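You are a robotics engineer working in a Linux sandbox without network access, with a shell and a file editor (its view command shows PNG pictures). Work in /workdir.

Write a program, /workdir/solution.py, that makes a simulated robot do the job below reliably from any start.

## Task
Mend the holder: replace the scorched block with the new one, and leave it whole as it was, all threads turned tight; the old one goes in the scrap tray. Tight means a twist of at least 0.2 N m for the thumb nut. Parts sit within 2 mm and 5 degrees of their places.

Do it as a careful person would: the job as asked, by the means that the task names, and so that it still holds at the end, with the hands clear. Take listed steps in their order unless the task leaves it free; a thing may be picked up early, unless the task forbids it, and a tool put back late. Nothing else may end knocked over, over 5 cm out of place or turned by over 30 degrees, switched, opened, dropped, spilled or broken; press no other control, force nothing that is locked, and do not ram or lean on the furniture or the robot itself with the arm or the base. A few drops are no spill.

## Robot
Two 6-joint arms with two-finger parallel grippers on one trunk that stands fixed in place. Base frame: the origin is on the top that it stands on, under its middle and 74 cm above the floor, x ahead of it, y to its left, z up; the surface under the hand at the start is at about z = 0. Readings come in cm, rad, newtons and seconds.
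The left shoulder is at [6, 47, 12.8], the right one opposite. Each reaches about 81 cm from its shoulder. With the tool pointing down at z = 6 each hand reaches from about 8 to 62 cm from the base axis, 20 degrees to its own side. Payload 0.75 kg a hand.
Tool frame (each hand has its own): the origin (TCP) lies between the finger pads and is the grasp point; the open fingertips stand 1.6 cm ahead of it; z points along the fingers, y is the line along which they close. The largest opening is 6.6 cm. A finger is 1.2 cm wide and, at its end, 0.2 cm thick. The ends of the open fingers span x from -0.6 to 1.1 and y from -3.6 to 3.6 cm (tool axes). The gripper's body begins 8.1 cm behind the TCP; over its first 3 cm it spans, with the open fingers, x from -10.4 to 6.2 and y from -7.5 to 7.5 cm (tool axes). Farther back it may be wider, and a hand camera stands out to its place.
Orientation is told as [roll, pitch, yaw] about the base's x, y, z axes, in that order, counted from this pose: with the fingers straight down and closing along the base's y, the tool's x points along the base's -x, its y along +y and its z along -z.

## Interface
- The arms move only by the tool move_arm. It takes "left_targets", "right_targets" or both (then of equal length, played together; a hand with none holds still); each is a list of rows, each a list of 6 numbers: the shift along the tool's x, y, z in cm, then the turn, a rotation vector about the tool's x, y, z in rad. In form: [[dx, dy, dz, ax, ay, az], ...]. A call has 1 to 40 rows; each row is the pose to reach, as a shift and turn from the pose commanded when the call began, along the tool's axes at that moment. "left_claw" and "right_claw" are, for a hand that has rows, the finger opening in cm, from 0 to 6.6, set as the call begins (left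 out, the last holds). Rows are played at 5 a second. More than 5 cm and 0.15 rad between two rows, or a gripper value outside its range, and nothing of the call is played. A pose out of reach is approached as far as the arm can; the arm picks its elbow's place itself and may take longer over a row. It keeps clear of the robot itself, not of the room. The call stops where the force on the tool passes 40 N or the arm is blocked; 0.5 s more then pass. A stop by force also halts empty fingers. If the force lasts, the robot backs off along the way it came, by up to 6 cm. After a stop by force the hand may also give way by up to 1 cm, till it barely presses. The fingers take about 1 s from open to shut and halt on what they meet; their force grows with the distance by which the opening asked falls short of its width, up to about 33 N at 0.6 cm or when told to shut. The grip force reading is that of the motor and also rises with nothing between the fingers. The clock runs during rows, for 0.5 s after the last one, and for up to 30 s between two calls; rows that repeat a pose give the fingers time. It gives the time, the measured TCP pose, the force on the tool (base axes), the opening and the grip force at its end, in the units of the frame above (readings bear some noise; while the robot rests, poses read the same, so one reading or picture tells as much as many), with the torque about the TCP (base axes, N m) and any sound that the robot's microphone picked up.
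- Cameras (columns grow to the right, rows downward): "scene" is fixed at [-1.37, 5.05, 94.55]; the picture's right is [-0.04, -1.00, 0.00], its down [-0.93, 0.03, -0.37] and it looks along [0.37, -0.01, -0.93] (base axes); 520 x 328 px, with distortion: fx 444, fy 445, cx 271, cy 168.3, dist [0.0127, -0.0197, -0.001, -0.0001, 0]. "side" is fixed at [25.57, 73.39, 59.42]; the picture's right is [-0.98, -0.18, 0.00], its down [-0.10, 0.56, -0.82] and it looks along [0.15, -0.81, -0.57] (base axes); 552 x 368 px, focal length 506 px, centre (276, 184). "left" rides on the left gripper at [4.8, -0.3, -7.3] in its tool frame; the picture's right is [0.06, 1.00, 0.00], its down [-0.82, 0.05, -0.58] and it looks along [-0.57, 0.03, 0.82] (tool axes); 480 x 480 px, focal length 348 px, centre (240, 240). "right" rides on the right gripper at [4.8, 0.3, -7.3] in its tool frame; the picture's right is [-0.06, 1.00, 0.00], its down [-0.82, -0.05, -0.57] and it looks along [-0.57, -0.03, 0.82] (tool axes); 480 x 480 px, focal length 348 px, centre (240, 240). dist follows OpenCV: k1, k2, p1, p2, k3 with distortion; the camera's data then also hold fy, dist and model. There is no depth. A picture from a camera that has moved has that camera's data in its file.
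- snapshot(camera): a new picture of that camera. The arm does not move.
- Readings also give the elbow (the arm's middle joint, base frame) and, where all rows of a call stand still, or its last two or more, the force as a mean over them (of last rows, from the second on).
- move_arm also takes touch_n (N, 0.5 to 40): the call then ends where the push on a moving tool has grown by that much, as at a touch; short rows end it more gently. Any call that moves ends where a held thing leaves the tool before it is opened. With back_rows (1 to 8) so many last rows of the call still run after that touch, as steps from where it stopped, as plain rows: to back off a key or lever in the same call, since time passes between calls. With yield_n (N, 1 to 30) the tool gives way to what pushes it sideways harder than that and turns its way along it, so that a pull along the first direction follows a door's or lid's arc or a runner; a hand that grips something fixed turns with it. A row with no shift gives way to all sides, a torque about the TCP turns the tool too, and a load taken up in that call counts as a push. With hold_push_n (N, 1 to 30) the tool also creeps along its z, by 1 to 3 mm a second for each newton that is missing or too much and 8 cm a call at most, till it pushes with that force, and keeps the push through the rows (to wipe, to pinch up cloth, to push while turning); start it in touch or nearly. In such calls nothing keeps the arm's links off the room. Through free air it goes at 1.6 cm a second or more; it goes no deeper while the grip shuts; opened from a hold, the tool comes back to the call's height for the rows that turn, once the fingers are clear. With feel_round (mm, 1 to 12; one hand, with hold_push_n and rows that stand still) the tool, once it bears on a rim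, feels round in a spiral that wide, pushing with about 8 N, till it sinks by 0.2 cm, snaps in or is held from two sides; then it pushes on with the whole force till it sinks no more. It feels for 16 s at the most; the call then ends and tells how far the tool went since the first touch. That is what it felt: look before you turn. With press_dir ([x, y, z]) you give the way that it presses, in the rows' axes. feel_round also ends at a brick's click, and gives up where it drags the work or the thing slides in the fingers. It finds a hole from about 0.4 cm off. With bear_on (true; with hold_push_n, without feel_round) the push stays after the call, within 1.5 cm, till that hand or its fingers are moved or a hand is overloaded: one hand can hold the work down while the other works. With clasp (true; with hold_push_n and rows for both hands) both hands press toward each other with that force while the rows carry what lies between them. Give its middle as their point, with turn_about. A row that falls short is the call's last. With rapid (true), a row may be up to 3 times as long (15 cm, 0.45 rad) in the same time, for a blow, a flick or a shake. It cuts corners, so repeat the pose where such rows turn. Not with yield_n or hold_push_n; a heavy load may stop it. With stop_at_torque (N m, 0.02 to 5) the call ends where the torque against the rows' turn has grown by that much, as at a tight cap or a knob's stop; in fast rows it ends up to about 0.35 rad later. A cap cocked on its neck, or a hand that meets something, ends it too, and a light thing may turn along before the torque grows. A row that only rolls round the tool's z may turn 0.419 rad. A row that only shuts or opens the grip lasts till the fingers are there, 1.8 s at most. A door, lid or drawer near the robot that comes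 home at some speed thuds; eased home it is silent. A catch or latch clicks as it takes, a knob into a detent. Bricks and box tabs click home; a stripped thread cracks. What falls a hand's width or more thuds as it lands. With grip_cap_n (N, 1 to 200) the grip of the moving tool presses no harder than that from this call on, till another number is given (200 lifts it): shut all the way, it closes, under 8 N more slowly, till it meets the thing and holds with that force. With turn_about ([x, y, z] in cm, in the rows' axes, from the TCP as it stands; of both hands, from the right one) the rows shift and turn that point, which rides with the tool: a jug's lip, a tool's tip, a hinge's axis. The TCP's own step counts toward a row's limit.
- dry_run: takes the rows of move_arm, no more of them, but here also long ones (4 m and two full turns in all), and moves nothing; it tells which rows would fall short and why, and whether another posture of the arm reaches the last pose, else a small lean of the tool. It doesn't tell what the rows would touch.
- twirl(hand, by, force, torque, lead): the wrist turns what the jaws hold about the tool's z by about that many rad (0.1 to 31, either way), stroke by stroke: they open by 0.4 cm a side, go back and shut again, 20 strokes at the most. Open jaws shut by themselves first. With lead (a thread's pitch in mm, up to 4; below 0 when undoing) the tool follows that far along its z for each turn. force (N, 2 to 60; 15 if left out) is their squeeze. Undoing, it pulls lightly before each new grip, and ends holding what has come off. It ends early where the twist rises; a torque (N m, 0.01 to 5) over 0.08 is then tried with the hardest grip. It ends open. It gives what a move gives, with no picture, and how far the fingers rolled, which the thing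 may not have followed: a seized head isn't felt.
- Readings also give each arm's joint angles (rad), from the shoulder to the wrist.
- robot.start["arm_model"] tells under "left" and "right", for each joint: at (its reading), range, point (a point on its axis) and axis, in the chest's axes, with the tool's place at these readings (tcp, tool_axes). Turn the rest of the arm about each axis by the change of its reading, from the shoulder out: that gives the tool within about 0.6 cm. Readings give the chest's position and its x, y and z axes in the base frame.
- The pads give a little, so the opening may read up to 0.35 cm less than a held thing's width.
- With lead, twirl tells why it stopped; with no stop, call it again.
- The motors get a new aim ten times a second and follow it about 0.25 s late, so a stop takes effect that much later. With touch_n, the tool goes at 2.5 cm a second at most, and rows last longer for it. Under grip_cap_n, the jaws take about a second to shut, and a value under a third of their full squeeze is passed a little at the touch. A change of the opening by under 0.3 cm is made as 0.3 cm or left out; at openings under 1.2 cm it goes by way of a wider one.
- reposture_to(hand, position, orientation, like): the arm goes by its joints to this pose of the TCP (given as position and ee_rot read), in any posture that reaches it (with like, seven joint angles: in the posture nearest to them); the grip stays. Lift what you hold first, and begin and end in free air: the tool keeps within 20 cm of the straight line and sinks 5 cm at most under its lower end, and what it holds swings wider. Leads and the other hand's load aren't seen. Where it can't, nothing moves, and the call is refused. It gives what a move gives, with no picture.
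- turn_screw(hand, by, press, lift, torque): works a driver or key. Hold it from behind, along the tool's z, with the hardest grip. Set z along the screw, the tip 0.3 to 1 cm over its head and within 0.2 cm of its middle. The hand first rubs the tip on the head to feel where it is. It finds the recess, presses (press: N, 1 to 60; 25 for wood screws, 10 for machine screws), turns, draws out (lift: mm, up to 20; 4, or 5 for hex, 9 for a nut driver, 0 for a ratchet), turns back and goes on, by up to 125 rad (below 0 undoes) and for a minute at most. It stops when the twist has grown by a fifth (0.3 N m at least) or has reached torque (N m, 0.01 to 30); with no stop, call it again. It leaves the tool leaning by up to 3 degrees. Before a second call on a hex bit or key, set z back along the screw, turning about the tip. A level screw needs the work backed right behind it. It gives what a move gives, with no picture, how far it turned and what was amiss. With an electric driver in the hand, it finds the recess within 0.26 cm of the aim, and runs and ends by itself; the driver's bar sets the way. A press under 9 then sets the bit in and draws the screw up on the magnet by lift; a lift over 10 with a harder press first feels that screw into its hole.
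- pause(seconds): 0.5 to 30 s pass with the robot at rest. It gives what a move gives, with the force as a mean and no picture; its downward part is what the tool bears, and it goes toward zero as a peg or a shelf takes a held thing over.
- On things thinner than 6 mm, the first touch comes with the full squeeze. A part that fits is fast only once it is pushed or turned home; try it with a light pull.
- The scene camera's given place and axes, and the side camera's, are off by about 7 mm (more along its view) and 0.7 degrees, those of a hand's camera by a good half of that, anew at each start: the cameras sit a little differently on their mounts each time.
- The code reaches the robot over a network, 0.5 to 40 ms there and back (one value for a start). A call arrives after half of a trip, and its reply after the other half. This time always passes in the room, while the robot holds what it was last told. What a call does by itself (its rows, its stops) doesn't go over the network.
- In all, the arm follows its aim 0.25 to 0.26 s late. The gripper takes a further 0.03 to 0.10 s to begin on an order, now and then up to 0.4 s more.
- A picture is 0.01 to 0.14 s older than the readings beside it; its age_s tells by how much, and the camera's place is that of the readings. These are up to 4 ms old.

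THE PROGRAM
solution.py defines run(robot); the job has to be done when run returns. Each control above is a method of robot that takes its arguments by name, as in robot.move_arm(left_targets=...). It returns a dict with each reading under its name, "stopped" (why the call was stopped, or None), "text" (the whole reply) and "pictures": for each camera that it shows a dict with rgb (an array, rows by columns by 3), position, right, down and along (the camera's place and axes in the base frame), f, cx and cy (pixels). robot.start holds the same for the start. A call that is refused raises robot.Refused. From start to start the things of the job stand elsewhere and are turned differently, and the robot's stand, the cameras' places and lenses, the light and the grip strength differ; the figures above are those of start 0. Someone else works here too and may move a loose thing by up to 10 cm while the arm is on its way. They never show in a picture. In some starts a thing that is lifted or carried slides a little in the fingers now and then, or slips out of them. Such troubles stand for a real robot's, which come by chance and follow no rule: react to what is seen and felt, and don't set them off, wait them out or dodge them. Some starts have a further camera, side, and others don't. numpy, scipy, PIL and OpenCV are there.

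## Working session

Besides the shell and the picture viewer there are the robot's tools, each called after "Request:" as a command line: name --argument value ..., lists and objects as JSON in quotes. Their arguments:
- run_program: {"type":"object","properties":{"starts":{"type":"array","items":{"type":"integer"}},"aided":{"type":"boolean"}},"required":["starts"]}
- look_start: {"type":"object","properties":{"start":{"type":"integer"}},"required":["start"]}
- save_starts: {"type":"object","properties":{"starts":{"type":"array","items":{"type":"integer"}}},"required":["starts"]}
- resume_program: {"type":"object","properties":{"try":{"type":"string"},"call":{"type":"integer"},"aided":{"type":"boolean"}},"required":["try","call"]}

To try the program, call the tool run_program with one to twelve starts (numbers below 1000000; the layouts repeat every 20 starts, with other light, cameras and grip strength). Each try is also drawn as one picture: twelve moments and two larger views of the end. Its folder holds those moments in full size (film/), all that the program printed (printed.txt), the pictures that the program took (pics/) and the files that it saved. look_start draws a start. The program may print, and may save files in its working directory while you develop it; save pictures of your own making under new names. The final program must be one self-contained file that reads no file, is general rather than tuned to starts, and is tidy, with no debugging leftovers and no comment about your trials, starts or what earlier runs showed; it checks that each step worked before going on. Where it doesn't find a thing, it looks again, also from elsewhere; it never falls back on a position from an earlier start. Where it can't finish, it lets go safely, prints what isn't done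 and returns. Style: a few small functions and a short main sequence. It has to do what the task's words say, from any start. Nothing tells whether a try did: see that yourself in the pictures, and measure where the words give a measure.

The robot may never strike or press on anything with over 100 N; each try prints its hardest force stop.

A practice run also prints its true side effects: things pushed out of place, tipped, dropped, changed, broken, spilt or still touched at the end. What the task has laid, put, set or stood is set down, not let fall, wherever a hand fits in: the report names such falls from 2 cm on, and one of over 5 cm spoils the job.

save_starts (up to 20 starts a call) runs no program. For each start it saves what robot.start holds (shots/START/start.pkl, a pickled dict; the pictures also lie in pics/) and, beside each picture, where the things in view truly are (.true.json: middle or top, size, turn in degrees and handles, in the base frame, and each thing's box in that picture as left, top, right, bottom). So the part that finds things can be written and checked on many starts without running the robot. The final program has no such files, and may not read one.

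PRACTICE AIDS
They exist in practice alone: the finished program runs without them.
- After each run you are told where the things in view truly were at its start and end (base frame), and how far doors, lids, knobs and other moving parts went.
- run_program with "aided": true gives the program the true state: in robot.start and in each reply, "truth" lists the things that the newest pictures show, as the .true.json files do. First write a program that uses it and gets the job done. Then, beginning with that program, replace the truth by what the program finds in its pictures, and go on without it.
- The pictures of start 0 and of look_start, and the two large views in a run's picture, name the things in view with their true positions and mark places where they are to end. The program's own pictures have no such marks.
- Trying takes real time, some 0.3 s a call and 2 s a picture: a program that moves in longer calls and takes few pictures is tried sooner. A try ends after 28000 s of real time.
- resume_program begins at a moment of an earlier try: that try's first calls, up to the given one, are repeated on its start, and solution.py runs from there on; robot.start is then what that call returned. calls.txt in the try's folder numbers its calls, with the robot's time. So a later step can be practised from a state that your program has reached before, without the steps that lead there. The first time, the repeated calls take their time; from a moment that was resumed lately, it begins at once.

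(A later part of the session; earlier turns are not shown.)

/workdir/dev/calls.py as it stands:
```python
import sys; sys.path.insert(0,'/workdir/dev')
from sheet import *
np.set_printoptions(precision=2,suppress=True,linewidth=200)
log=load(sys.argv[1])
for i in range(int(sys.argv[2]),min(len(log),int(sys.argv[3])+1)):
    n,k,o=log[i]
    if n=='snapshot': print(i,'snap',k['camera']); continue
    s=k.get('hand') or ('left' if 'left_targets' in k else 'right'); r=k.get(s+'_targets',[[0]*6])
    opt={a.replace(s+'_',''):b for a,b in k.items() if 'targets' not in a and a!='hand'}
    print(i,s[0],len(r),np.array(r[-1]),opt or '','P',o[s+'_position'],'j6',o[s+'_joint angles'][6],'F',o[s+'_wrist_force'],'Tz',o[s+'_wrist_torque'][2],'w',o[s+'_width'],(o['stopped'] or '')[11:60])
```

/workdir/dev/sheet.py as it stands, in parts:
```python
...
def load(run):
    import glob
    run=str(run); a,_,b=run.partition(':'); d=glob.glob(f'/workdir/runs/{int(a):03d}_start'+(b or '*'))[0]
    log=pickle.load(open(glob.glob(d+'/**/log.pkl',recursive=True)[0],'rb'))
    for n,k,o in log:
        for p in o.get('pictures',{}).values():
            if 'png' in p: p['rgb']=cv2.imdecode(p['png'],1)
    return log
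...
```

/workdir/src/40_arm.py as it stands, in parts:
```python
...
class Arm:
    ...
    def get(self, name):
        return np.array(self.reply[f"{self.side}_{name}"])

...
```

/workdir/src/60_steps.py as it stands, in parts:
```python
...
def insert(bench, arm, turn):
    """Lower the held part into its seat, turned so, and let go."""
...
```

```bash
cd /workdir && sed -n '/> unscrew/,$p' runs/017_start24/trace.txt | cut -c1-170 | head -10; python3 dev/calls.py 17:24 41 53 | cut -c1-200; python3 - <<'E'
import sys; sys.path.insert(0,'dev')
from sheet import *
log=load('17:31'); last=None
for i,(n,k,o) in enumerate(log):
    for t in o.get('truth',[]):
        if 'leaflet' in t['name'] and (t['centre'],t['yaw'])!=last: last=(t['centre'],t['yaw']); print(i,o.get('clock'),last,t['tilt'])
E
```

```text
[42] > unscrew thumb nut
[42] > survey thumb nut
[46] > straddle thumb nut
[48]  fit Shape 0.32 [-0.1  0.5 -0.1 -0.1  0.  -0. ]
[50]  fit Shape 0.32 [ 0.4  0.6  1.4  0.2 -0.  -0.2]
[52] STOP row 3 (left hand): touch
[52] TROUBLE the hand met something on its way
[52] > let_go
[55] > unscrew thumb nut
[55] > survey thumb nut
41 r 1 [-0.15 -0.19  0.56  0.    0.   -0.  ] {'claw': 6.6} P [28.4, 7.57, 8.88] j6 0.953 F [3.7, 6.3, -0.4] Tz -0.01 w 6.6 
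42 snap right
43 r 1 [ 0.49  0.79 -2.74  0.04 -0.    0.02]  P [28.8, 7.62, 12.3] j6 1.045 F [1.9, 2.8, -0.4] Tz 0.03 w 6.6 
44 r 3 [ 0.    0.    0.    0.    0.   -1.05]  P [28.86, 7.53, 11.9] j6 0.012 F [2.3, 3.9, -0.1] Tz 0.02 w 6.6 
45 r 19 [ 49.76 -13.06 -22.96   0.41  -0.07   1.14]  P [23.82, -47.41, 24.58] j6 0.026 F [0.5, -0.4, 1.0] Tz -0.04 w 6.6 
46 snap scene
47 l 14 [ -2.58 -37.42  14.67  -0.01   0.04   0.76] {'claw': 6.6} P [29.1, 9.35, 9.87] j6 0.236 F [-2.1, 2.1, -0.1] Tz 0.02 w 6.6 
48 snap left
49 l 1 [-0.03  0.13  2.46 -0.   -0.   -0.  ] {'claw': 3.8899999999999997} P [29.35, 8.95, 7.93] j6 0.23 F [0.8, -0.5, 0.4] Tz 0.0 w 3.9 
50 snap left
51 l 2 [-0.04 -0.48  0.82  0.01  0.   -0.01] {'touch_n': 12} P [29.18, 8.6, 7.13] j6 0.239 F [0.6, -0.5, 2.5] Tz -0.05 w 3.9 
52 l 3 [0.06 0.02 1.98 0.   0.01 0.02] {'touch_n': 12} P [29.09, 8.52, 5.55] j6 0.223 F [0.2, 1.4, 3.0] Tz -0.05 w 3.88 row 3 (left hand): the force on the tool changed 
53 l 2 [-0.36  0.08 -0.3   0.   -0.01  0.  ]  P [29.11, 8.51, 5.56] j6 0.223 F [-1.1, 0.7, -0.5] Tz 0.02 w 3.9 
0 0.0 ([55.5, -9.0, 13.3], -84.0) 0
276 365.9 ([35.9, -27.8, 14.7], -68.0) 60
277 366.8 ([30.7, -28.6, 4.9], -84.0) 111
278 None ([30.8, -28.5, 4.9], -84.0) 111
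279 368.5 ([30.7, -28.6, 4.8], -84.0) 112
325 432.0 ([31.0, -28.5, 5.0], -84.0) 110
326 433.3 ([31.0, -28.5, 5.1], -83.0) 111
327 434.4 ([31.0, -28.5, 5.0], -83.0) 112
328 439.7 ([31.1, -28.5, 5.0], -83.0) 112
331 447.3 ([31.2, -28.5, 5.0], -82.0) 113
332 449.0 ([31.2, -28.5, 4.8], -82.0) 112
343 463.9 ([31.3, -28.5, 4.8], -82.0) 112
345 466.6 ([31.4, -28.5, 5.0], -82.0) 110
347 472.8 ([31.6, -28.4, 4.9], -81.0) 110
348 474.4 ([31.5, -28.5, 4.8], -81.0) 112
354 481.3 ([31.6, -28.5, 4.9], -81.0) 111
355 482.6 ([31.6, -28.4, 5.0], -81.0) 113
357 488.6 ([31.6, -28.4, 5.2], -80.0) 114
358 490.0 ([31.7, -28.4, 5.2], -80.0) 114
360 496.2 ([31.7, -28.3, 5.4], -80.0) 115
361 498.0 ([31.8, -28.4, 4.7], -80.0) 112
367 504.9 ([31.8, -28.4, 4.8], -80.0) 111
368 506.3 ([31.9, -28.4, 4.9], -80.0) 111
369 507.2 ([31.8, -28.4, 4.9], -80.0) 112
370 512.5 ([32.0, -28.3, 4.9], -79.0) 113
373 520.1 ([32.2, -28.3, 4.9], -78.0) 112
374 521.8 ([32.2, -28.3, 4.7], -78.0) 112
385 533.4 ([32.2, -28.3, 4.8], -78.0) 111
386 538.7 ([32.4, -28.2, 4.9], -77.0) 113
389 546.3 ([32.5, -28.2, 4.8], -77.0) 113
390 548.0 ([32.6, -28.2, 4.8], -77.0) 111
405 572.5 ([32.7, -28.2, 4.8], -76.0) 112
408 580.1 ([32.8, -28.2, 4.8], -76.0) 113
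453 635.6 ([32.9, -28.1, 4.8], -75.0) 112
454 636.9 ([32.9, -28.2, 4.8], -75.0) 113
456 643.1 ([33.1, -28.1, 4.8], -75.0) 113
457 644.9 ([33.1, -28.1, 4.7], -75.0) 112
465 657.8 ([33.2, -28.1, 4.7], -74.0) 112
466 659.1 ([33.3, -28.1, 4.7], -74.0) 113
468 665.1 ([33.4, -28.0, 4.7], -73.0) 113
485 692.6 ([33.5, -28.0, 4.7], -73.0) 113
497 714.1 ([33.6, -28.0, 4.7], -73.0) 112
500 721.7 ([33.8, -28.1, 4.6], -72.0) 112
508 734.9 ([33.9, -28.1, 4.6], -72.0) 112
511 742.2 ([34.1, -28.3, 4.6], -72.0) 112
512 743.5 ([34.2, -28.4, 4.6], -72.0) 113
514 749.8 ([34.4, -28.6, 4.6], -72.0) 112
515 751.1 ([34.5, -28.8, 4.6], -71.0) 112
517 757.4 ([34.6, -29.0, 4.6], -72.0) 112
527 773.5 ([34.7, -29.2, 4.6], -72.0) 112
576 828.0 ([30.2, -37.4, 4.5], -57.0) 116
577 829.4 ([30.3, -37.2, 4.5], -56.0) 116
581 835.4 ([30.3, -37.2, 4.4], -56.0) 117
583 837.5 ([30.3, -37.3, 4.4], -56.0) 117
584 840.6 ([30.3, -37.3, 4.3], -56.0) 118
586 841.5 ([30.3, -37.2, 4.3], -56.0) 118
605 863.5 ([30.3, -37.1, 4.3], -55.0) 118
629 889.2 ([30.3, -37.0, 4.3], -55.0) 118
641 899.9 ([30.4, -37.2, 4.3], -55.0) 118
644 905.7 ([30.3, -37.1, 4.3], -55.0) 118
646 906.6 ([30.4, -37.1, 4.3], -55.0) 118
661 922.7 ([30.3, -37.1, 4.3], -55.0) 118
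662 924.8 ([30.4, -37.1, 4.3], -55.0) 118
```

View /workdir/runs/017_start31/film.png

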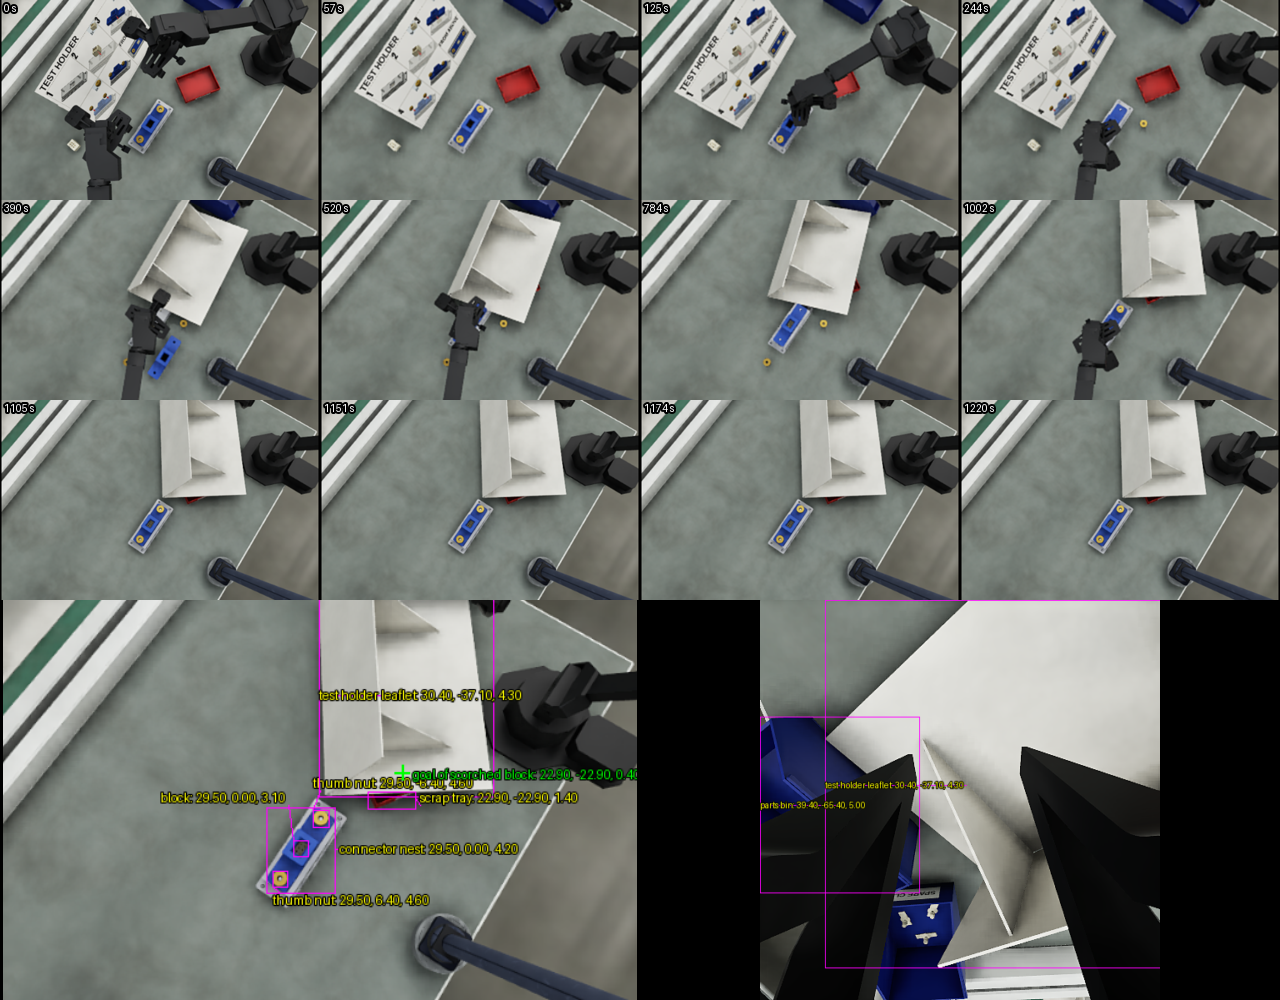

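```bash
cd /workdir && awk -F'[][]' '$2>=255 && $2<=278' runs/017_start31/trace.txt | cut -c1-130; python3 dev/calls.py 17:31 262 277 | cut -c1-140; awk -F'[][]' '$2<=42' runs/017_start24/trace.txt | cut -c1-130; python3 dev/map2.py 17:31/262
```

```text
[256] STOP row 6 (right hand): touch
[259] > survey scorched block scrap tray
[262] > fit new block
[262] > survey new block
[263] > pick new block
[263] > scout new block
[265]  fit block 1.0 [-0.1  0.5  1.8  0.1 -0.  -0.3]
[265]  share white 0.79
[265] > straddle new block
[267]  fit block 1.0 [-0.  -0.4  1.8 -0.1 -0.1  0. ]
[267]  share white 0.83
[269]  fit block 1.0 [-0.4 -0.5  1.7 -0.2 -0.  -0.1]
[269]  share white 0.79
[274]  fit block 0.99 [ 0.  -0.3  0.2 -0.6 -0.2  0.1]
[274]  fit block 0.99 [ 0.  -0.3  0.2 -0.6 -0.2  0.2]
[274] > insert left
[278]  fit block 0.89 [-0.  -0.3 -0.4 -4.1 -0.  -0.1]
[278]  fit block 0.87 [ 0.2  0.6  0.3  1.9 -0.1 -0.4]
[278]  fit Shape 0.85 [ 0.1  0.2  0.3  0.   0.  -0.1]
262 snap scene
263 snap scene
264 l 13 [-23.91 -25.14  13.91  -0.01  -0.01   0.  ] {'claw': 6.6} P [47.16, 21.3, 8.76] j6 0.55 F [-3.2, 1.7, -0.5] Tz -0.03 w 6.42 
265 snap left
266 l 1 [-1.18 -0.31  0.77 -0.    0.    0.12] {'claw': 6.6} P [48.29, 20.61, 7.99] j6 0.438 F [-4.1, 1.4, -0.9] Tz 0.02 w 6.42 
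267 snap left
268 l 1 [-0.12 -0.06  2.48  0.   -0.    0.  ] {'claw': 3.83} P [48.68, 20.44, 6.08] j6 0.436 F [0.9, -0.4, 1.2] Tz 0.02 w 3.84 
269 snap left
270 l 3 [ 0.01  0.98  1.01 -0.02  0.01 -0.  ] {'touch_n': 12} P [48.63, 21.3, 4.91] j6 0.426 F [0.9, -0.3, 1.3] Tz 0.04 w 3.84 
271 l 3 [-0.04 -0.18  1.81 -0.01  0.   -0.01] {'touch_n': 12} P [48.66, 21.36, 3.2] j6 0.429 F [-0.4, -0.8, 1.0] Tz 0.01 w 3.84 
272 l 1 [0. 0. 0. 0. 0. 0.] {'grip_cap_n': 34, 'claw': 0.0} P [48.65, 21.39, 3.1] j6 0.433 F [-0.1, 0.4, 3.7] Tz -0.05 w 2.49 
273 l 4 [-0.43 -0.17 -2.42  0.01 -0.03  0.  ] {'touch_n': 25} P [48.64, 21.43, 3.71] j6 0.435 F [0.3, 0.4, -1.8] Tz -0.05 w 2.49 
274 snap left
275 l 1 [ 0.64 -0.47 -2.38 -0.    0.03  0.  ]  P [48.39, 21.25, 6.09] j6 0.436 F [0.4, -0.2, -1.9] Tz -0.01 w 2.49 
276 l 12 [ 16.3  -22.63  -2.72  -0.02  -0.03   1.46]  P [29.85, 0.38, 10.42] j6 -0.456 F [-2.2, 3.3, -1.1] Tz 0.03 w 2.49 
277 l 2 [-0.08  0.03  3.87 -0.   -0.    0.  ]  P [29.92, 0.04, 6.94] j6 -0.463 F [-1.0, -0.4, -0.1] Tz -0.02 w 2.49 
[3] > calibrate left
[3] > survey
[6]  fit Fingers 0.34 [-1.   1.3  2.9 -0.1  0.4  0. ]
[7]  fit Shape 0.44 [ 3.6  0.7  1.3 -3.7 -4.1  0. ]
[10]  fit Fingers 0.32 [-0.8  1.   2.9 -0.1  0.3  0. ]
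[11]  fit Shape 0.93 [-0.3 -9.8 -8.5 -1.8  2.5 -0.6]
[14]  fit Fingers 0.55 [ 0.2  0.3  1.2  0.1  0.4 -0. ]
[15]  fit Shape 0.83 [ 0.3  0.8 -2.2  0.4 -1.8  0.1]
[18]  fit Fingers 0.86 [ 0.3  0.3 -0.8 -0.2 -0.1  0.5]
[19]  fit Shape 0.6 [-1.1 -1.3 -0.4 -1.6  1.5 -0.2]
[21]  fit Shape 0.91 [-4.5  0.1  0.3 -1.7  0.6  0. ]
[21] > calibrate right
[21] > survey
[26]  fit Fingers 0.6 [ 0.2  0.3  0.7 -0.1  0.   0.4]
[27]  fit Shape 0.8 [-1.9 -0.8  0.8 -1.2  1.1  0.9]
[30]  fit Fingers 0.44 [ 0.  -0.6  0.4  0.2 -0.2  0.5]
[31]  fit Shape 0.87 [ 0.3 -2.4  0.9 -2.3 -0.5 -0.5]
[34]  fit Fingers 0.62 [ 0.2 -0.   0.2 -0.  -0.  -0.1]
[35]  fit Shape 0.59 [-0.6  0.2  0.6  0.6  0.4  0.3]
[38]  fit Shape 0.5 [-1.6  1.6  0.7  0.1  0.3  0.1]
[42]  fit Shape 0.59 [ 2.5  1.   0.6 -0.4 -0.  -0.1]
[42] > unscrew thumb nut
[42] > survey thumb nut
262 {'white': [[49.9, 21.5]], 'brown': [[24.4, -22.9]], 'brass': [[30.1, 15.8], [20.7, -7.0]], 'blue': [[19.9, 7.0]], 'red': [[24.5, -22.7]]}
```

```bash
cd /workdir; ls; wc -l src/*.py; cat src/10_head.py src/20_shapes.py src/30_vision.py
```

```text
dev
mk.sh
pics
runs
shots
solution.py
src
src_v1
start0
view
   70 src/10_head.py
  101 src/20_shapes.py
  135 src/30_vision.py
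   82 src/35_map.py
  219 src/40_arm.py
  275 src/50_bench.py
  357 src/60_steps.py
 1239 total
"""Mend the test holder: swap its scorched block for the new one.

Lengths are in cm and poses are 4 x 4 matrices in the base frame. Each arm first
calibrates itself on the holder, by fitting the holder's edges in its hand camera.
"""
import itertools

import cv2
import numpy as np
from scipy.optimize import least_squares
from scipy.spatial.transform import Rotation


class Trouble(Exception):
    """A step did not work out."""


# ---------------------------------------------------------------- poses

def pose(place=(0, 0, 0), turn=(0, 0, 0)):
    """The pose with this origin, turned by this rotation vector."""
    T = np.eye(4)
    T[:3, :3], T[:3, 3] = cv2.Rodrigues(np.array(turn, float))[0], place
    return T


def spin(angle):
    return pose(turn=(0, 0, angle))


def inv(T):
    return np.linalg.inv(T)


def carried(T, points):
    return points @ T[:3, :3].T + T[:3, 3]


def twist(T):
    """A pose as six numbers: origin and rotation vector."""
    return np.r_[T[:3, 3], Rotation.from_matrix(T[:3, :3]).as_rotvec()]


def nudged(T, step):
    """T shifted, and turned about its own origin, along the outer axes."""
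    out = pose(turn=step[3:]) @ T
    out[:3, 3] = T[:3, 3] + step[:3]
    return out


def gap(target, T):
    """The nudge that takes T to the target."""
    return np.r_[target[:3, 3] - T[:3, 3], twist(target @ inv(T))[3:]]


def raised(T, dz):
    return pose((0, 0, dz)) @ T


def heading(T):
    return np.arctan2(T[1, 0], T[0, 0])


def norm(v):
    return np.linalg.norm(v, axis=-1)


DOWN = pose(turn=(0, np.pi, 0))


# ---------------------------------------------------------------- what the parts look like

def box(size_x, size_y, radius, foot, top, x=0.0, y=0.0):
    """An upright box with rounded corners; a full radius makes it a cylinder."""
    return np.array([size_x / 2 - radius, size_y / 2 - radius, radius, foot, top, x, y])


def rim(solid, z, step=0.16):
    """Points round a box at height z, and the outward normals there."""
    half, radius, centre = solid[:2], solid[2], solid[5:]
    points, normals = [], []
    for k, out in enumerate(np.array([[1, 0], [0, 1], [-1, 0], [0, -1]])):
        along = np.array([-out[1], out[0]])
        for share in spread(2 * half[1 - k % 2], step):
            points.append((out + along * (2 * share - 1)) * half + out * radius)
            normals.append(out)
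        for angle in spread(max(radius * np.pi / 2, step), step) * np.pi / 2:
            normals.append(out * np.cos(angle) + along * np.sin(angle))
            points.append((out + along) * half + normals[-1] * radius)
    return np.c_[points + centre, np.full(len(points), z)], np.c_[normals, np.zeros(len(points))]


def spread(length, step):
    count = int(round(length / step))
    return (np.arange(count) + 0.5) / max(count, 1)


class Shape:
    """A thing made of boxes. Marks are further edges on it, each the top rim of a box."""

    def __init__(self, solids, marks=(), feet=True):
        self.solids, self.marks, self.feet = list(solids), list(marks), feet
        rims = [rim(s, s[4]) for s in self.solids + self.marks]
        rims += [rim(s, s[3]) for s in self.solids if feet]
        self.points, normals = (np.vstack(part) for part in zip(*rims))
        self.tangents = np.cross((0, 0, 1), normals)
        self.hull = np.vstack([rim(s, z, 0.4)[0] for s in self.solids for z in s[3:5]])
        self.size = self.hull.max(0) * (2, 2, 1)

    def holds(self, points):
        inside = np.zeros(points.shape[:-1], bool)
        for s in self.solids:
            out = np.abs(points[..., :2] - s[5:]) - s[:2]
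            depth = norm(np.maximum(out, 0)) + np.minimum(out.max(-1), 0) - s[2]
            inside |= (depth < -0.005) & (points[..., 2] > s[3] + 0.005) & (points[..., 2] < s[4] - 0.005)
        return inside

    def hides(self, points, eye):
        rays = (eye - points) / norm(eye - points)[:, None]
        return self.holds(points[:, None] + rays[:, None] * np.arange(0.1, 7, 0.2)[:, None]).any(1)

    def edges(self, eye):
        """Points and directions of the edges seen from the eye, upright outlines included."""
        points, tangents = [self.points], [self.tangents]
        for s in self.solids:
            ring = rim(s, 0, 0.04)[0]
            rays = ring - eye
            bearing = np.angle((rays[:, 0] + 1j * rays[:, 1]) / complex(*(s[5:] - eye[:2])))
            heights = s[3] + spread(s[4] - s[3], 0.16)[1:-1] * (s[4] - s[3])
            for corner in ring[[bearing.argmin(), bearing.argmax()]] if np.ptp(bearing) < 3 else ():
                points.append(corner + np.outer(heights, (0, 0, 1)))
                tangents.append(np.tile((0.0, 0.0, 1.0), (len(heights), 1)))
        points, tangents = np.vstack(points), np.vstack(tangents)
        seen = ~self.hides(points, eye)
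        return points[seen], tangents[seen]


class Fingers:
    """The outline of both fingers in the tool frame, as the hand camera sees it."""
    CORNERS = np.array([[1.268, 1.103, -0.5], [0.828, 0.166, 1.658], [0.828, 0.016, 1.658],
                        [-0.16, 0.014, 1.658], [-1.506, 0.391, -2.0]])

    def __init__(self, width):
        self.chains = [(self.CORNERS + (0, width / 2, 0)) * (1, side, 1) for side in (1, -1)]

    def edges(self, eye):
        runs = [(a, b - a) for chain in self.chains for a, b in zip(chain, chain[1:])]
        points = [a + np.outer(spread(norm(d), 0.1), d) for a, d in runs]
        return np.vstack(points), np.vstack([np.tile(d / norm(d), (len(p), 1)) for (_, d), p in zip(runs, points)])


def rod(width, foot, top, y=0.0):
    return box(width, width, width / 2, foot, top, y=y)


def shifted(boxes, T):
    return [b + (0, 0, 0, T[2, 3], T[2, 3], T[0, 3], T[1, 3]) for b in boxes]


# A thing's frame lies under its middle, with y along its length.
STUDS, STUD_TOP, PITCH = (-6.4, 6.4), 4.54, 0.125
BASE = Shape([box(7.15, 20.07, 0.57, 0, 0.49), box(6.32, 16.3, 0.36, 0.49, 2.4)] + [rod(0.78, 2.4, 4.44, y) for y in STUDS],
             [box(2.96, 3.97, 0, 0, 2.4)] + [rod(0.58, 0, STUD_TOP, y) for y in STUDS], feet=False)
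NEST = Shape([box(4.4, 16, 0.62, 0, 1.4), box(4.4, 5.2, 0.34, 1.4, 3.6)],
             [box(2.3, 3.1, 0, 0, 3.6)] + [rod(0.86, 0, 1.4, y) for y in STUDS])
NUT = Shape([rod(2.69, 0.5, 1.59)], [rod(0.89, 0, 1.6)])
BLOCK = Shape([box(2.63, 3.63, 0.2, 0.11, 2.3)])
TRAY = Shape([box(10, 14, 0.1, 0, 2.8)], feet=False)
PINS, TRAY_FLOOR = [box(1.1, 1.9, 0.1, 2.3, 3.4)], 0.4


# ---------------------------------------------------------------- fitting shapes to hand pictures

def camera_pose(picture):
    T = pose(picture["position"])
    T[:3, :3] = Rotation.from_matrix(np.c_[picture["right"], picture["down"], picture["along"]]).as_matrix()
    return T


def colours(rgb, table):
    """Masks of the colours that matter, judged against the table's, which is the median within that mask."""
    logs = np.log(rgb.astype(np.float32) + 8)
    red, green, blue = np.moveaxis(logs - np.median(logs[table], 0), -1, 0)
    light, tint = (red + green + blue) / 3, (red - green) + 1j * (green - blue)
    hue = np.where(np.abs(tint) > 0.25, np.angle(tint, deg=True), np.nan)
    return {"table": (light > -0.6) & (light < 0.22) & (np.abs(tint) < 0.12), "white": (light > 0.22) & np.isnan(hue),
            "red": np.abs(hue) < 20, "brown": np.abs(hue - 39) < 18, "brass": np.abs(hue - 80) < 22,
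            "blue": np.abs(hue + 120) < 30}


class View:
    """One hand picture. Poses passed to it are in the camera's frame."""

    def __init__(self, picture):
        self.rgb, self.focal = picture["rgb"], picture["f"]
        self.centre = np.array([picture["cx"], picture["cy"]]) - 0.5
        lab = cv2.cvtColor(self.rgb.astype(np.float32) / 255, cv2.COLOR_RGB2Lab)
        self.lab = cv2.GaussianBlur(lab * np.float32([2.2, 1.5, 1.5]), (0, 0), 0.7)
        self.free = np.zeros(self.rgb.shape[:2], np.uint8)
        self.free[4:-4, 4:-4] = 1

    def pixels(self, points):
        return points[..., :2] / np.maximum(points[..., 2:], 0.5) * self.focal + self.centre

    def cover(self, outline, margin=5):
        """Leave out the part of the picture within this outline."""
        outline = [np.int32(np.round(outline))]
        cv2.fillPoly(self.free, outline, 0)
        cv2.polylines(self.free, outline, True, 0, 2 * margin)

    def cover_fingers(self, tool, width):
        for chain in Fingers(width).chains:
            p = self.pixels(carried(tool, chain))
            outer, inner = p[1] + 6 * (p[0] - p[1]), p[3] + 4 * (p[4] - p[3])
            self.cover(np.vstack([outer, p[1:4], inner, (outer[0], inner[1])]))

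    def silhouette(self, shape, T):
        return cv2.convexHull(np.int32(np.round(self.pixels(carried(T, shape.hull)))))[:, 0]

    def share(self, colour, shape, T):
        """How much of the shape's silhouette has this colour."""
        inside = cv2.fillConvexPoly(np.zeros_like(self.free), self.silhouette(shape, T), 1) & self.free
        plain = (np.ptp(self.rgb, axis=2) < 0.25 * self.rgb.max(2)) & (self.rgb.max(2) > 50)
        return colours(self.rgb, plain)[colour][inside > 0].sum() / max(inside.sum(), 1)

    def outline(self, shape, T):
        """The shape's visible edge points, their pixels and the edges' normals in the picture."""
        points, tangents = shape.edges(inv(T)[:3, 3])
        pixels = self.pixels(carried(T, points))
        run = self.pixels(carried(T, points + 0.02 * tangents)) - pixels
        return points, pixels, np.c_[run[:, 1], -run[:, 0]] / (norm(run)[:, None] + 1e-9)

    def is_free(self, pixels):
        column, row = np.clip(np.int32(np.round(pixels)), 0, np.array(self.free.shape[::-1]) - 1).T
        return self.free[row, column] > 0

    def nearest_edges(self, pixels, normals, reach):
        """How far along each normal the strongest edge lies, and a weight for it."""
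        steps = np.arange(-reach - 1.5, reach + 1.6, 0.5)
        along = normals[:, None, None, ::-1] * (1, -1) * np.array([-2.0, 0.0, 2.0])[:, None]
        grid = pixels[:, None, None] + normals[:, None, None] * steps[:, None, None] + along
        colours = cv2.remap(self.lab, grid.reshape(len(pixels), -1, 2).astype(np.float32), None, cv2.INTER_LINEAR,
                            borderMode=cv2.BORDER_REPLICATE).reshape(len(pixels), len(steps), 3, 3).mean(2)
        slope, steps = norm(colours[:, 4:] - colours[:, :-4]), steps[2:-2]
        peaks = (slope[:, 1:-1] >= slope[:, :-2]) & (slope[:, 1:-1] >= slope[:, 2:])
        best = np.argmax(peaks * (np.sqrt(slope) * np.exp(-0.5 * (steps / reach) ** 2))[:, 1:-1], 1) + 1
        before, peak, after = (slope[np.arange(len(best)), best + k] for k in (-1, 0, 1))
        offsets = steps[best] + np.clip(0.25 * (before - after) / np.minimum(before - 2 * peak + after, -1e-6), -0.5, 0.5)
        usable = peaks.any(1) & (peak > 5) & self.is_free(pixels + normals * offsets[:, None])
        return offsets, usable * np.minimum(peak / 20, 1)

    def fit(self, shape, guess, doubt, reaches=(8, 6, 4, 3, 2, 2)):
        """Refine a pose whose covariance, in the shape's own axes, is doubt.

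        Gives the pose, the information that the picture holds on it, and the share of edges that match.
        """
        T, prior = guess, inv(doubt)
        for reach in reaches:
            points, pixels, normals = self.outline(shape, T)
            free = self.is_free(pixels)
            if free.sum() < 15:
                return guess, np.zeros((6, 6)), 0.0
            points, pixels, normals = points[free], pixels[free], normals[free]
            offsets, weights = self.nearest_edges(pixels, normals, reach)
            q = carried(T, points)
            pull = np.c_[normals, -(normals * q[:, :2]).sum(1) / q[:, 2]] * self.focal / q[:, 2:] @ T[:3, :3]
            J, step, drift = np.c_[pull, np.cross(points, pull)], np.zeros(6), twist(inv(guess) @ T)
            for _ in range(5):
                misses = offsets - J @ step
                trust = weights / (1 + (4 * misses / reach) ** 2) / (1 + reach / 2) ** 2
                information = J.T @ (J * trust[:, None])
                step = np.linalg.solve(information + prior, J.T @ (trust * offsets) - prior @ drift)
            T = T @ pose(step[:3], step[3:])
        return T, information, np.mean((weights > 0) & (np.abs(misses) < 1))

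    def search(self, shape, guesses, reach):
        """Slide each guess over the picture by up to reach pixels; give the one whose edges match best."""
        smooth = cv2.GaussianBlur(self.lab, (0, 0), 1.6)
        gx, gy = cv2.Sobel(smooth, -1, 1, 0) / 8, cv2.Sobel(smooth, -1, 0, 1) / 8
        across = [norm(gx * np.cos(a) + gy * np.sin(a)) for a in np.arange(8) * np.pi / 8]
        maps = [np.pad(np.clip(across[k] - across[k - 4], 0, 5) * self.free, 2 * reach) for k in range(8)]
        size, found = 2 * reach + 1, []
        for T in guesses:
            _, pixels, normals = self.outline(shape, T)
            slants = np.int32(np.round(np.arctan2(normals[:, 1], normals[:, 0]) * 8 / np.pi)) % 8
            score = np.zeros((size, size), np.float32)
            for (x, y), k in zip(np.int32(np.round(pixels)) + reach, slants):
                if 0 <= min(x, y) and max(x, y) + size <= len(maps[k]):
                    score += maps[k][y:y + size, x:x + size]
            shift = np.array(cv2.minMaxLoc(score)[3]) - reach
            middle = np.median(pixels, 0) - self.centre
            swing = Rotation.align_vectors([np.r_[middle + shift, self.focal]], [np.r_[middle, self.focal]])[0]
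            found.append((score.max() / np.sqrt(len(pixels)), pose(turn=swing.as_rotvec()) @ T))
        return max(found, key=lambda f: f[0])[1]


def doubt(*sigmas):
    """A covariance from three sigmas in cm and three in degrees."""
    return np.diag(np.r_[sigmas[:3], np.radians(sigmas[3:])] ** 2)


def root(information):
    values, axes = np.linalg.eigh(information)
    return np.sqrt(np.maximum(values, 0))[:, None] * axes.T
```

```bash
cd /workdir; cat src/35_map.py src/40_arm.py
```

```text
# ---------------------------------------------------------------- the table from above

CELL = 0.25
GRID = np.dstack(np.meshgrid(np.arange(0, 66, CELL), np.arange(-60, 60, CELL), indexing="ij"))


def cells(points):
    index = np.int32(np.round((points[..., :2] - GRID[0, 0]) / CELL))
    return tuple(np.moveaxis(np.clip(index, 0, np.array(GRID.shape[:2]) - 1), -1, 0))


def morph(image, operation, radius):
    size = 2 * round(radius / CELL) + 1
    return cv2.morphologyEx(np.float32(image), operation, cv2.getStructuringElement(cv2.MORPH_ELLIPSE, (size, size)))


def depth_in(mask):
    return cv2.distanceTransform(np.uint8(mask), cv2.DIST_L2, 5) * CELL


def blobs(mask):
    return cv2.findContours(np.uint8(mask), cv2.RETR_EXTERNAL, cv2.CHAIN_APPROX_SIMPLE)[0]


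def filled(mask, least_area=0):
    large = [blob for blob in blobs(mask) if cv2.contourArea(blob) * CELL ** 2 >= least_area]
    return cv2.drawContours(np.zeros(mask.shape, np.uint8), large, -1, 1, -1) > 0


def relief(solids, T):
    """The height map of these boxes at this pose."""
    heights = np.zeros(GRID.shape[:2], np.float32)
    for solid in sorted(solids, key=lambda s: s[4]):
        corners = carried(T, np.vstack([rim(solid, z, 0.4)[0] for z in solid[3:5]]))
        cv2.fillConvexPoly(heights, cv2.convexHull(np.c_[cells(corners)[::-1]]), corners[:, 2].max())
    return heights


class Plan:
    """Any camera's picture, redrawn as a map of the table's colours."""
    LEVEL = 2.0

    def __init__(self, picture, camera, holder=None):
        self.eye = camera[:3, 3]
        points = carried(inv(camera), np.dstack([GRID, np.full(GRID.shape[:2], self.LEVEL)]))
        lens = np.array([[picture["f"], 0, picture["cx"]], [0, picture.get("fy", picture["f"]), picture["cy"]], [0, 0, 1]])
        pixels = cv2.projectPoints(points.reshape(-1, 3), np.zeros(3), np.zeros(3), lens, picture.get("dist"))[0]
        pixels = np.float32(pixels).reshape(GRID.shape) - 0.5
        self.seen = (points[..., 2] > 0.6 * norm(points)) & (pixels > 1).all(2) & (pixels < np.array(picture["rgb"].shape[1::-1]) - 2).all(2)
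        self.rgb = cv2.remap(picture["rgb"], pixels, None, cv2.INTER_LINEAR)
        plain = self.seen & (np.ptp(self.rgb, axis=2) < 0.25 * self.rgb.max(2)) & (self.rgb.max(2) > 50)
        self.masks = {name: mask & self.seen for name, mask in colours(self.rgb, plain).items()}
        self.holder = np.zeros_like(self.seen) if holder is None else morph(relief(BASE.solids, holder), cv2.MORPH_DILATE, 0.5) > 0
        things = np.any([mask for name, mask in self.masks.items() if name != "table"], 0) & ~self.holder
        loose = morph(things & ~filled(things, 100) | self.masks["red"], cv2.MORPH_DILATE, 1) > 0
        clutter = self.seen & ~self.masks["table"] & ~self.holder & ~loose
        self.furniture = filled(morph(filled(morph(clutter, cv2.MORPH_CLOSE, 1)), cv2.MORPH_OPEN, 2.5), 220)

    def candidates(self, colour, size):
        """Poses of the patches that have this colour and about this size, the best first."""
        mask = self.masks[colour] & (depth_in(~self.furniture) > 0.6) & ~(self.holder & (colour == "white"))
        found = []
        for blob in blobs(morph(morph(mask, cv2.MORPH_CLOSE, 0.5), cv2.MORPH_OPEN, 0.5)):
            corners = cv2.boxPoints(cv2.minAreaRect(blob))[:, ::-1] * CELL + GRID[0, 0]
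            short, long = sorted(np.diff(corners[:3], axis=0), key=norm)
            misfit = np.abs(np.log((norm(np.array([short, long])) + CELL) / size[:2])).max()
            ray = np.r_[corners.mean(0), self.LEVEL] - self.eye
            place = self.eye + ray * (0.7 * size[2] - self.eye[2]) / ray[2]
            if misfit < 0.6:
                found.append((misfit, pose((*place[:2], 0), (0, 0, np.arctan2(-long[0], long[1])))))
        return [T for _, T in sorted(found, key=lambda f: f[0])]

    def find_holder(self):
        """The holder's pose, from a blue plate with a brass nut at each end."""
        nuts = [T[:3, 3] for T in self.candidates("brass", (2.6, 2.6, 7.2))]
        for nest in self.candidates("blue", (4.4, 14, 6)):
            for a, b in itertools.permutations(nuts, 2):
                if b[1] > a[1] and abs(norm(b - a) - np.ptp(STUDS)) < 1 and norm((a + b) / 2 - nest[:3, 3]) < 2:
                    return pose((a + b) / 2, (0, 0, np.arctan2(a[0] - b[0], b[1] - a[1])))
        return None


# ---------------------------------------------------------------- one arm

class Arm:
    """Moves one arm by its true tool pose, which differs from the reading by the calibrated errors."""
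    JOINTS = [0, 1, 3, 4, 5, 6]
    # Expected size of the errors: camera mount (shift, turn), joint zeros, shift of the whole arm.
    SIGMAS = np.r_[[0.5] * 3, np.radians([0.4, 0.4, 0.4, 3, 0.6, 0.7, 3, 3, 3]), 2.0, 2.0, 0.4]
    FRICTION = np.array([4.5, 10, 7.3, 1.2, 1.2, 5]) / 1000  # rad by which a joint trails its command
    STIFFNESS = np.array([200, 340, 205, 55, 55, 12])  # N m per rad
    SLACK = doubt(0.025, 0.025, 0.025, 0.12, 0.12, 0.12)

    def __init__(self, robot, side):
        self.robot, self.side, self.reply = robot, side, robot.start
        self.outward = 1 if side == "left" else -1
        model = robot.start["arm_model"][side]
        self.zero, self.limits, self.axes, self.pivots = (
            np.array(model[key])[self.JOINTS] for key in ("at", "range", "axis", "point"))
        self.pivots = self.pivots + robot.start["chest position"]
        self.zero_pose = pose(np.add(model["tcp"], robot.start["chest position"]))
        self.zero_pose[:3, :3] = Rotation.from_matrix(np.transpose(model["tool_axes"])).as_matrix()
        self.command = self.reading()
        self.given_mount = inv(self.reading()) @ camera_pose(robot.start["pictures"][side])
        self.bias, self.part, self.grip = np.zeros(6), None, None
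        self.forget()

    def forget(self):
        self.errors, self.covariance, self.sightings = np.zeros(15), np.diag(self.SIGMAS ** 2), []

    def get(self, name):
        return np.array(self.reply[f"{self.side}_{name}"])

    def joints(self):
        return self.get("joint angles")[self.JOINTS]

    def reading(self):
        return pose(self.get("position"), Rotation.from_euler("xyz", self.get("ee_rot")).as_rotvec()) @ DOWN

    def forward(self, joints):
        """The tool pose at these joint angles, and its Jacobian."""
        T, axes, pivots = np.eye(4), [], []
        for axis, pivot, angle in zip(self.axes, self.pivots, joints - self.zero):
            axes.append(T[:3, :3] @ axis)
            pivots.append(carried(T, pivot))
            turn = pose(turn=axis * angle)
            turn[:3, 3] = pivot - turn[:3, :3] @ pivot
            T = T @ turn
        T = T @ self.zero_pose
        return T, np.c_[np.cross(axes, T[:3, 3] - pivots), axes].T

    def inverse(self, target):
        """Joint angles for a tool pose, or None if it lies too near the arm's limits."""
        joints = self.zero.copy()
        for _ in range(25):
            T, J = self.forward(joints)
            miss = gap(target, T)
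            if np.abs(miss).max() < 1e-3:
                joints[5] = (joints[5] + np.pi) % (2 * np.pi) - np.pi
                room = np.minimum(joints - self.limits[:, 0], self.limits[:, 1] - joints)
                return joints if (room > (0.1, 0.1, 0.3, 1.5, 0.1, 0.15)).all() and joints[4] > 0.25 else None
            step = np.linalg.lstsq(J, miss, rcond=1e-4)[0]
            joints += step * np.r_[[min(1, 0.5 / np.abs(step[:5]).max())] * 5, 1]
        return None

    def offset(self, joints, errors):
        """The nudge from the read tool pose to the true one."""
        T, J = self.forward(joints)
        sag = np.eye(6)[2] * (0.021 + 0.00093 * (J[2, 2] - J[2, 4]))
        return gap(self.forward(joints + errors[6:12] + sag)[0], T) + np.r_[errors[12:], 0, 0, 0]

    def tool(self):
        return nudged(self.reading(), self.offset(self.joints(), self.errors))

    def mount(self, errors=None):
        errors = self.errors if errors is None else errors
        return nudged(self.given_mount, errors[:6])

    # -- seeing

    def picture(self):
        return self.robot.snapshot(camera=self.side)["pictures"][self.side]

    def look(self, fingers=True):
        """A picture with the fingers masked, and the camera's true pose."""
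        view = View(self.picture())
        if fingers:
            view.cover_fingers(inv(self.mount()), self.get("width"))
        return view, self.tool() @ self.mount()

    def learn(self, view, shape, predict, reach=0):
        """Fit a shape whose pose in the camera is predict(errors), and update the errors from it."""
        guess, steps = predict(self.errors), np.diag(self.SIGMAS) * 0.01
        J = np.transpose([twist(inv(guess) @ predict(self.errors + step)) / step.max() for step in steps])
        covariance = J @ self.covariance @ J.T + self.SLACK
        if reach:
            guess = view.search(shape, [guess @ spin(a) for a in np.radians(np.arange(-12, 13, 2))], reach)
        seen, information, match = view.fit(shape, guess, covariance * 2)
        if match < 0.45:
            return False
        information = inv(inv(information + np.eye(6) * 1e-3) + self.SLACK)
        self.sightings.append((predict, inv(seen), root(information)))

        def misses(scaled):
            return np.concatenate([scaled] + [weight @ twist(back @ expected(scaled * self.SIGMAS))
                                              for expected, back, weight in self.sightings])
        best = least_squares(misses, self.errors / self.SIGMAS, loss="soft_l1", f_scale=2, max_nfev=8)
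        self.errors = best.x * self.SIGMAS
        self.covariance = inv(best.jac.T @ best.jac) * np.outer(self.SIGMAS, self.SIGMAS)
        return True

    def learn_mount(self):
        view, _ = self.look(fingers=False)
        return self.learn(view, Fingers(self.get("width")), lambda errors: inv(self.mount(errors)), reach=50)

    def learn_from(self, shape, place, reach=0):
        reading, joints = self.reading(), self.joints()
        return self.learn(self.look()[0], shape, lambda errors: inv(
            nudged(reading, self.offset(joints, errors)) @ self.mount(errors)) @ place, reach)

    # -- moving

    def play(self, rows, claw=None, **options):
        """Play rows of move_arm and keep track of the commanded pose; gives the reason of a stop."""
        rows = np.array(rows, float)
        if claw is not None:
            options[f"{self.side}_claw"] = float(claw)
        self.reply = self.robot.move_arm(**{f"{self.side}_targets": rows.tolist()}, **options)
        stopped, last = self.reply["stopped"], rows[-1]
        if not stopped:
            self.command = self.command @ pose(last[:3], last[3:])
        elif "row's line" in stopped and norm(last[:3]) > 0.05 and norm(last[3:]) < 0.05:
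            share = (inv(self.command) @ self.reading())[:3, 3] @ last[:3] / (last[:3] @ last[:3])
            self.command = self.command @ pose(last[:3] * share, last[3:] * np.clip(share, 0, 1))
        else:
            self.command = self.reading()
        lag = gap(self.command, self.reading())
        if norm(lag[:3]) > 4 or norm(lag[3:]) > 0.2:
            self.command = self.reading()
        return stopped

    def send(self, command, pace=3.0, **options):
        """Move the commanded pose in a straight line, by pace cm a row."""
        way = twist(inv(self.command) @ command)
        count = int(np.clip(np.ceil(max(norm(way[:3]) / pace, norm(way[3:]) / 0.13)), 1, 40))
        return self.play(np.outer(np.arange(1, count + 1) / count, way), **options)

    def roll(self, angle, sink=0.0, pace=0.4, **options):
        """Turn about the tool's z; positive turns are clockwise seen from above."""
        count = int(np.clip(np.ceil(abs(angle) / pace), 1, 40))
        return self.play(np.outer(np.arange(1, count + 1) / count, (0, 0, sink, 0, 0, angle)), **options)

    def bear(self, target, force):
        """Press straight down with this force, over the target. Just lowering the command would push outward too."""
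        J = self.forward(self.joints())[1]
        give = J @ (self.bias - J[2] * force / 100 / self.STIFFNESS)
        return self.send(nudged(self.reading(), give + gap(target, self.tool()) * (1, 1, 0, 1, 1, 1)), pace=0.4)

    def stir(self, radius=0.55):
        """Swing the command round in circles and back to where it was, to shake a pressed part into its hole."""
        phases = np.arange(1, 25) * np.pi / 4
        swell = np.minimum(1, 1.5 * np.sin(phases / 6))
        rows = np.outer(np.cos(phases), (radius, 0, 0, 0, 0, 0)) + np.outer(np.sin(phases), (0, radius, 0, 0, 0, 0))
        rows[:, 5] = 0.025 * np.sin(1.6 * phases)
        return self.play(rows * swell[:, None])

    def jaws(self, width):
        return self.play([np.zeros(6)], min(width, 6.6), grip_cap_n=34)

    def wrist(self, joints=None):
        """How far the wrist is rolled, in the sense of roll()."""
        return (self.joints() if joints is None else joints)[5] * np.sign(self.axes[5] @ self.zero_pose[:3, 2])

    def uncorrected(self, target):
        """The reading at which the tool is at this true pose."""
        joints = self.inverse(target)
        return nudged(target, -self.offset(self.joints() if joints is None else joints, self.errors))

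    def reaches(self, target, rise=5):
        return all(self.inverse(self.uncorrected(raised(target, dz))) is not None for dz in (0, rise))

    def go(self, target, **options):
        """Go straight to a true tool pose, to within the joints' friction."""
        before = self.joints()
        stopped = self.send(self.uncorrected(target), **options)
        if not stopped:
            self.note_friction(before)
        return stopped

    def glide(self, target, pace=1.0, free=True, **options):
        """Move a short, straight way to a true pose, leading each joint by its friction."""
        here, miss, before = self.reading(), gap(target, self.tool()), self.joints()
        J = self.forward(before)[1]
        need = np.linalg.solve(J, miss)
        lead = J @ (self.bias + self.FRICTION * np.sign(need) * (np.abs(need) > 0.0008))
        count = int(np.clip(np.ceil(max(norm(miss[:3]) / pace, norm(miss[3:]) / 0.1)), 1, 38))
        shares = np.minimum(np.arange(1, count + 2) / count, 1)
        stopped = self.play([twist(inv(self.command) @ nudged(here, lead + miss * s)) for s in shares], **options)
        if free and not stopped:
            self.note_friction(before)
        return stopped

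    def note_friction(self, before):
        """After a move through free air, estimate the middle of each joint's dead band."""
        lag = np.linalg.solve(self.forward(self.joints())[1], gap(self.command, self.reading()))
        moved = self.joints() - before
        self.bias = np.where(np.abs(moved) > 0.0025, lag - self.FRICTION * np.sign(moved),
                             np.clip(self.bias, lag - self.FRICTION, lag + self.FRICTION)).clip(-0.04, 0.04)

    def settle(self, target, within=(0.1, 0.1, 0.12), tries=8):
        """Glide until the tool is within so much of the target, along its own axes."""
        for _ in range(tries):
            miss = twist(inv(target) @ self.tool())
            if norm(np.r_[miss[:3] / within, miss[3:] / 0.015]) < 1.1:
                break
            stopped = self.glide(target, touch_n=12)
            if stopped:
                return stopped
        return None
```

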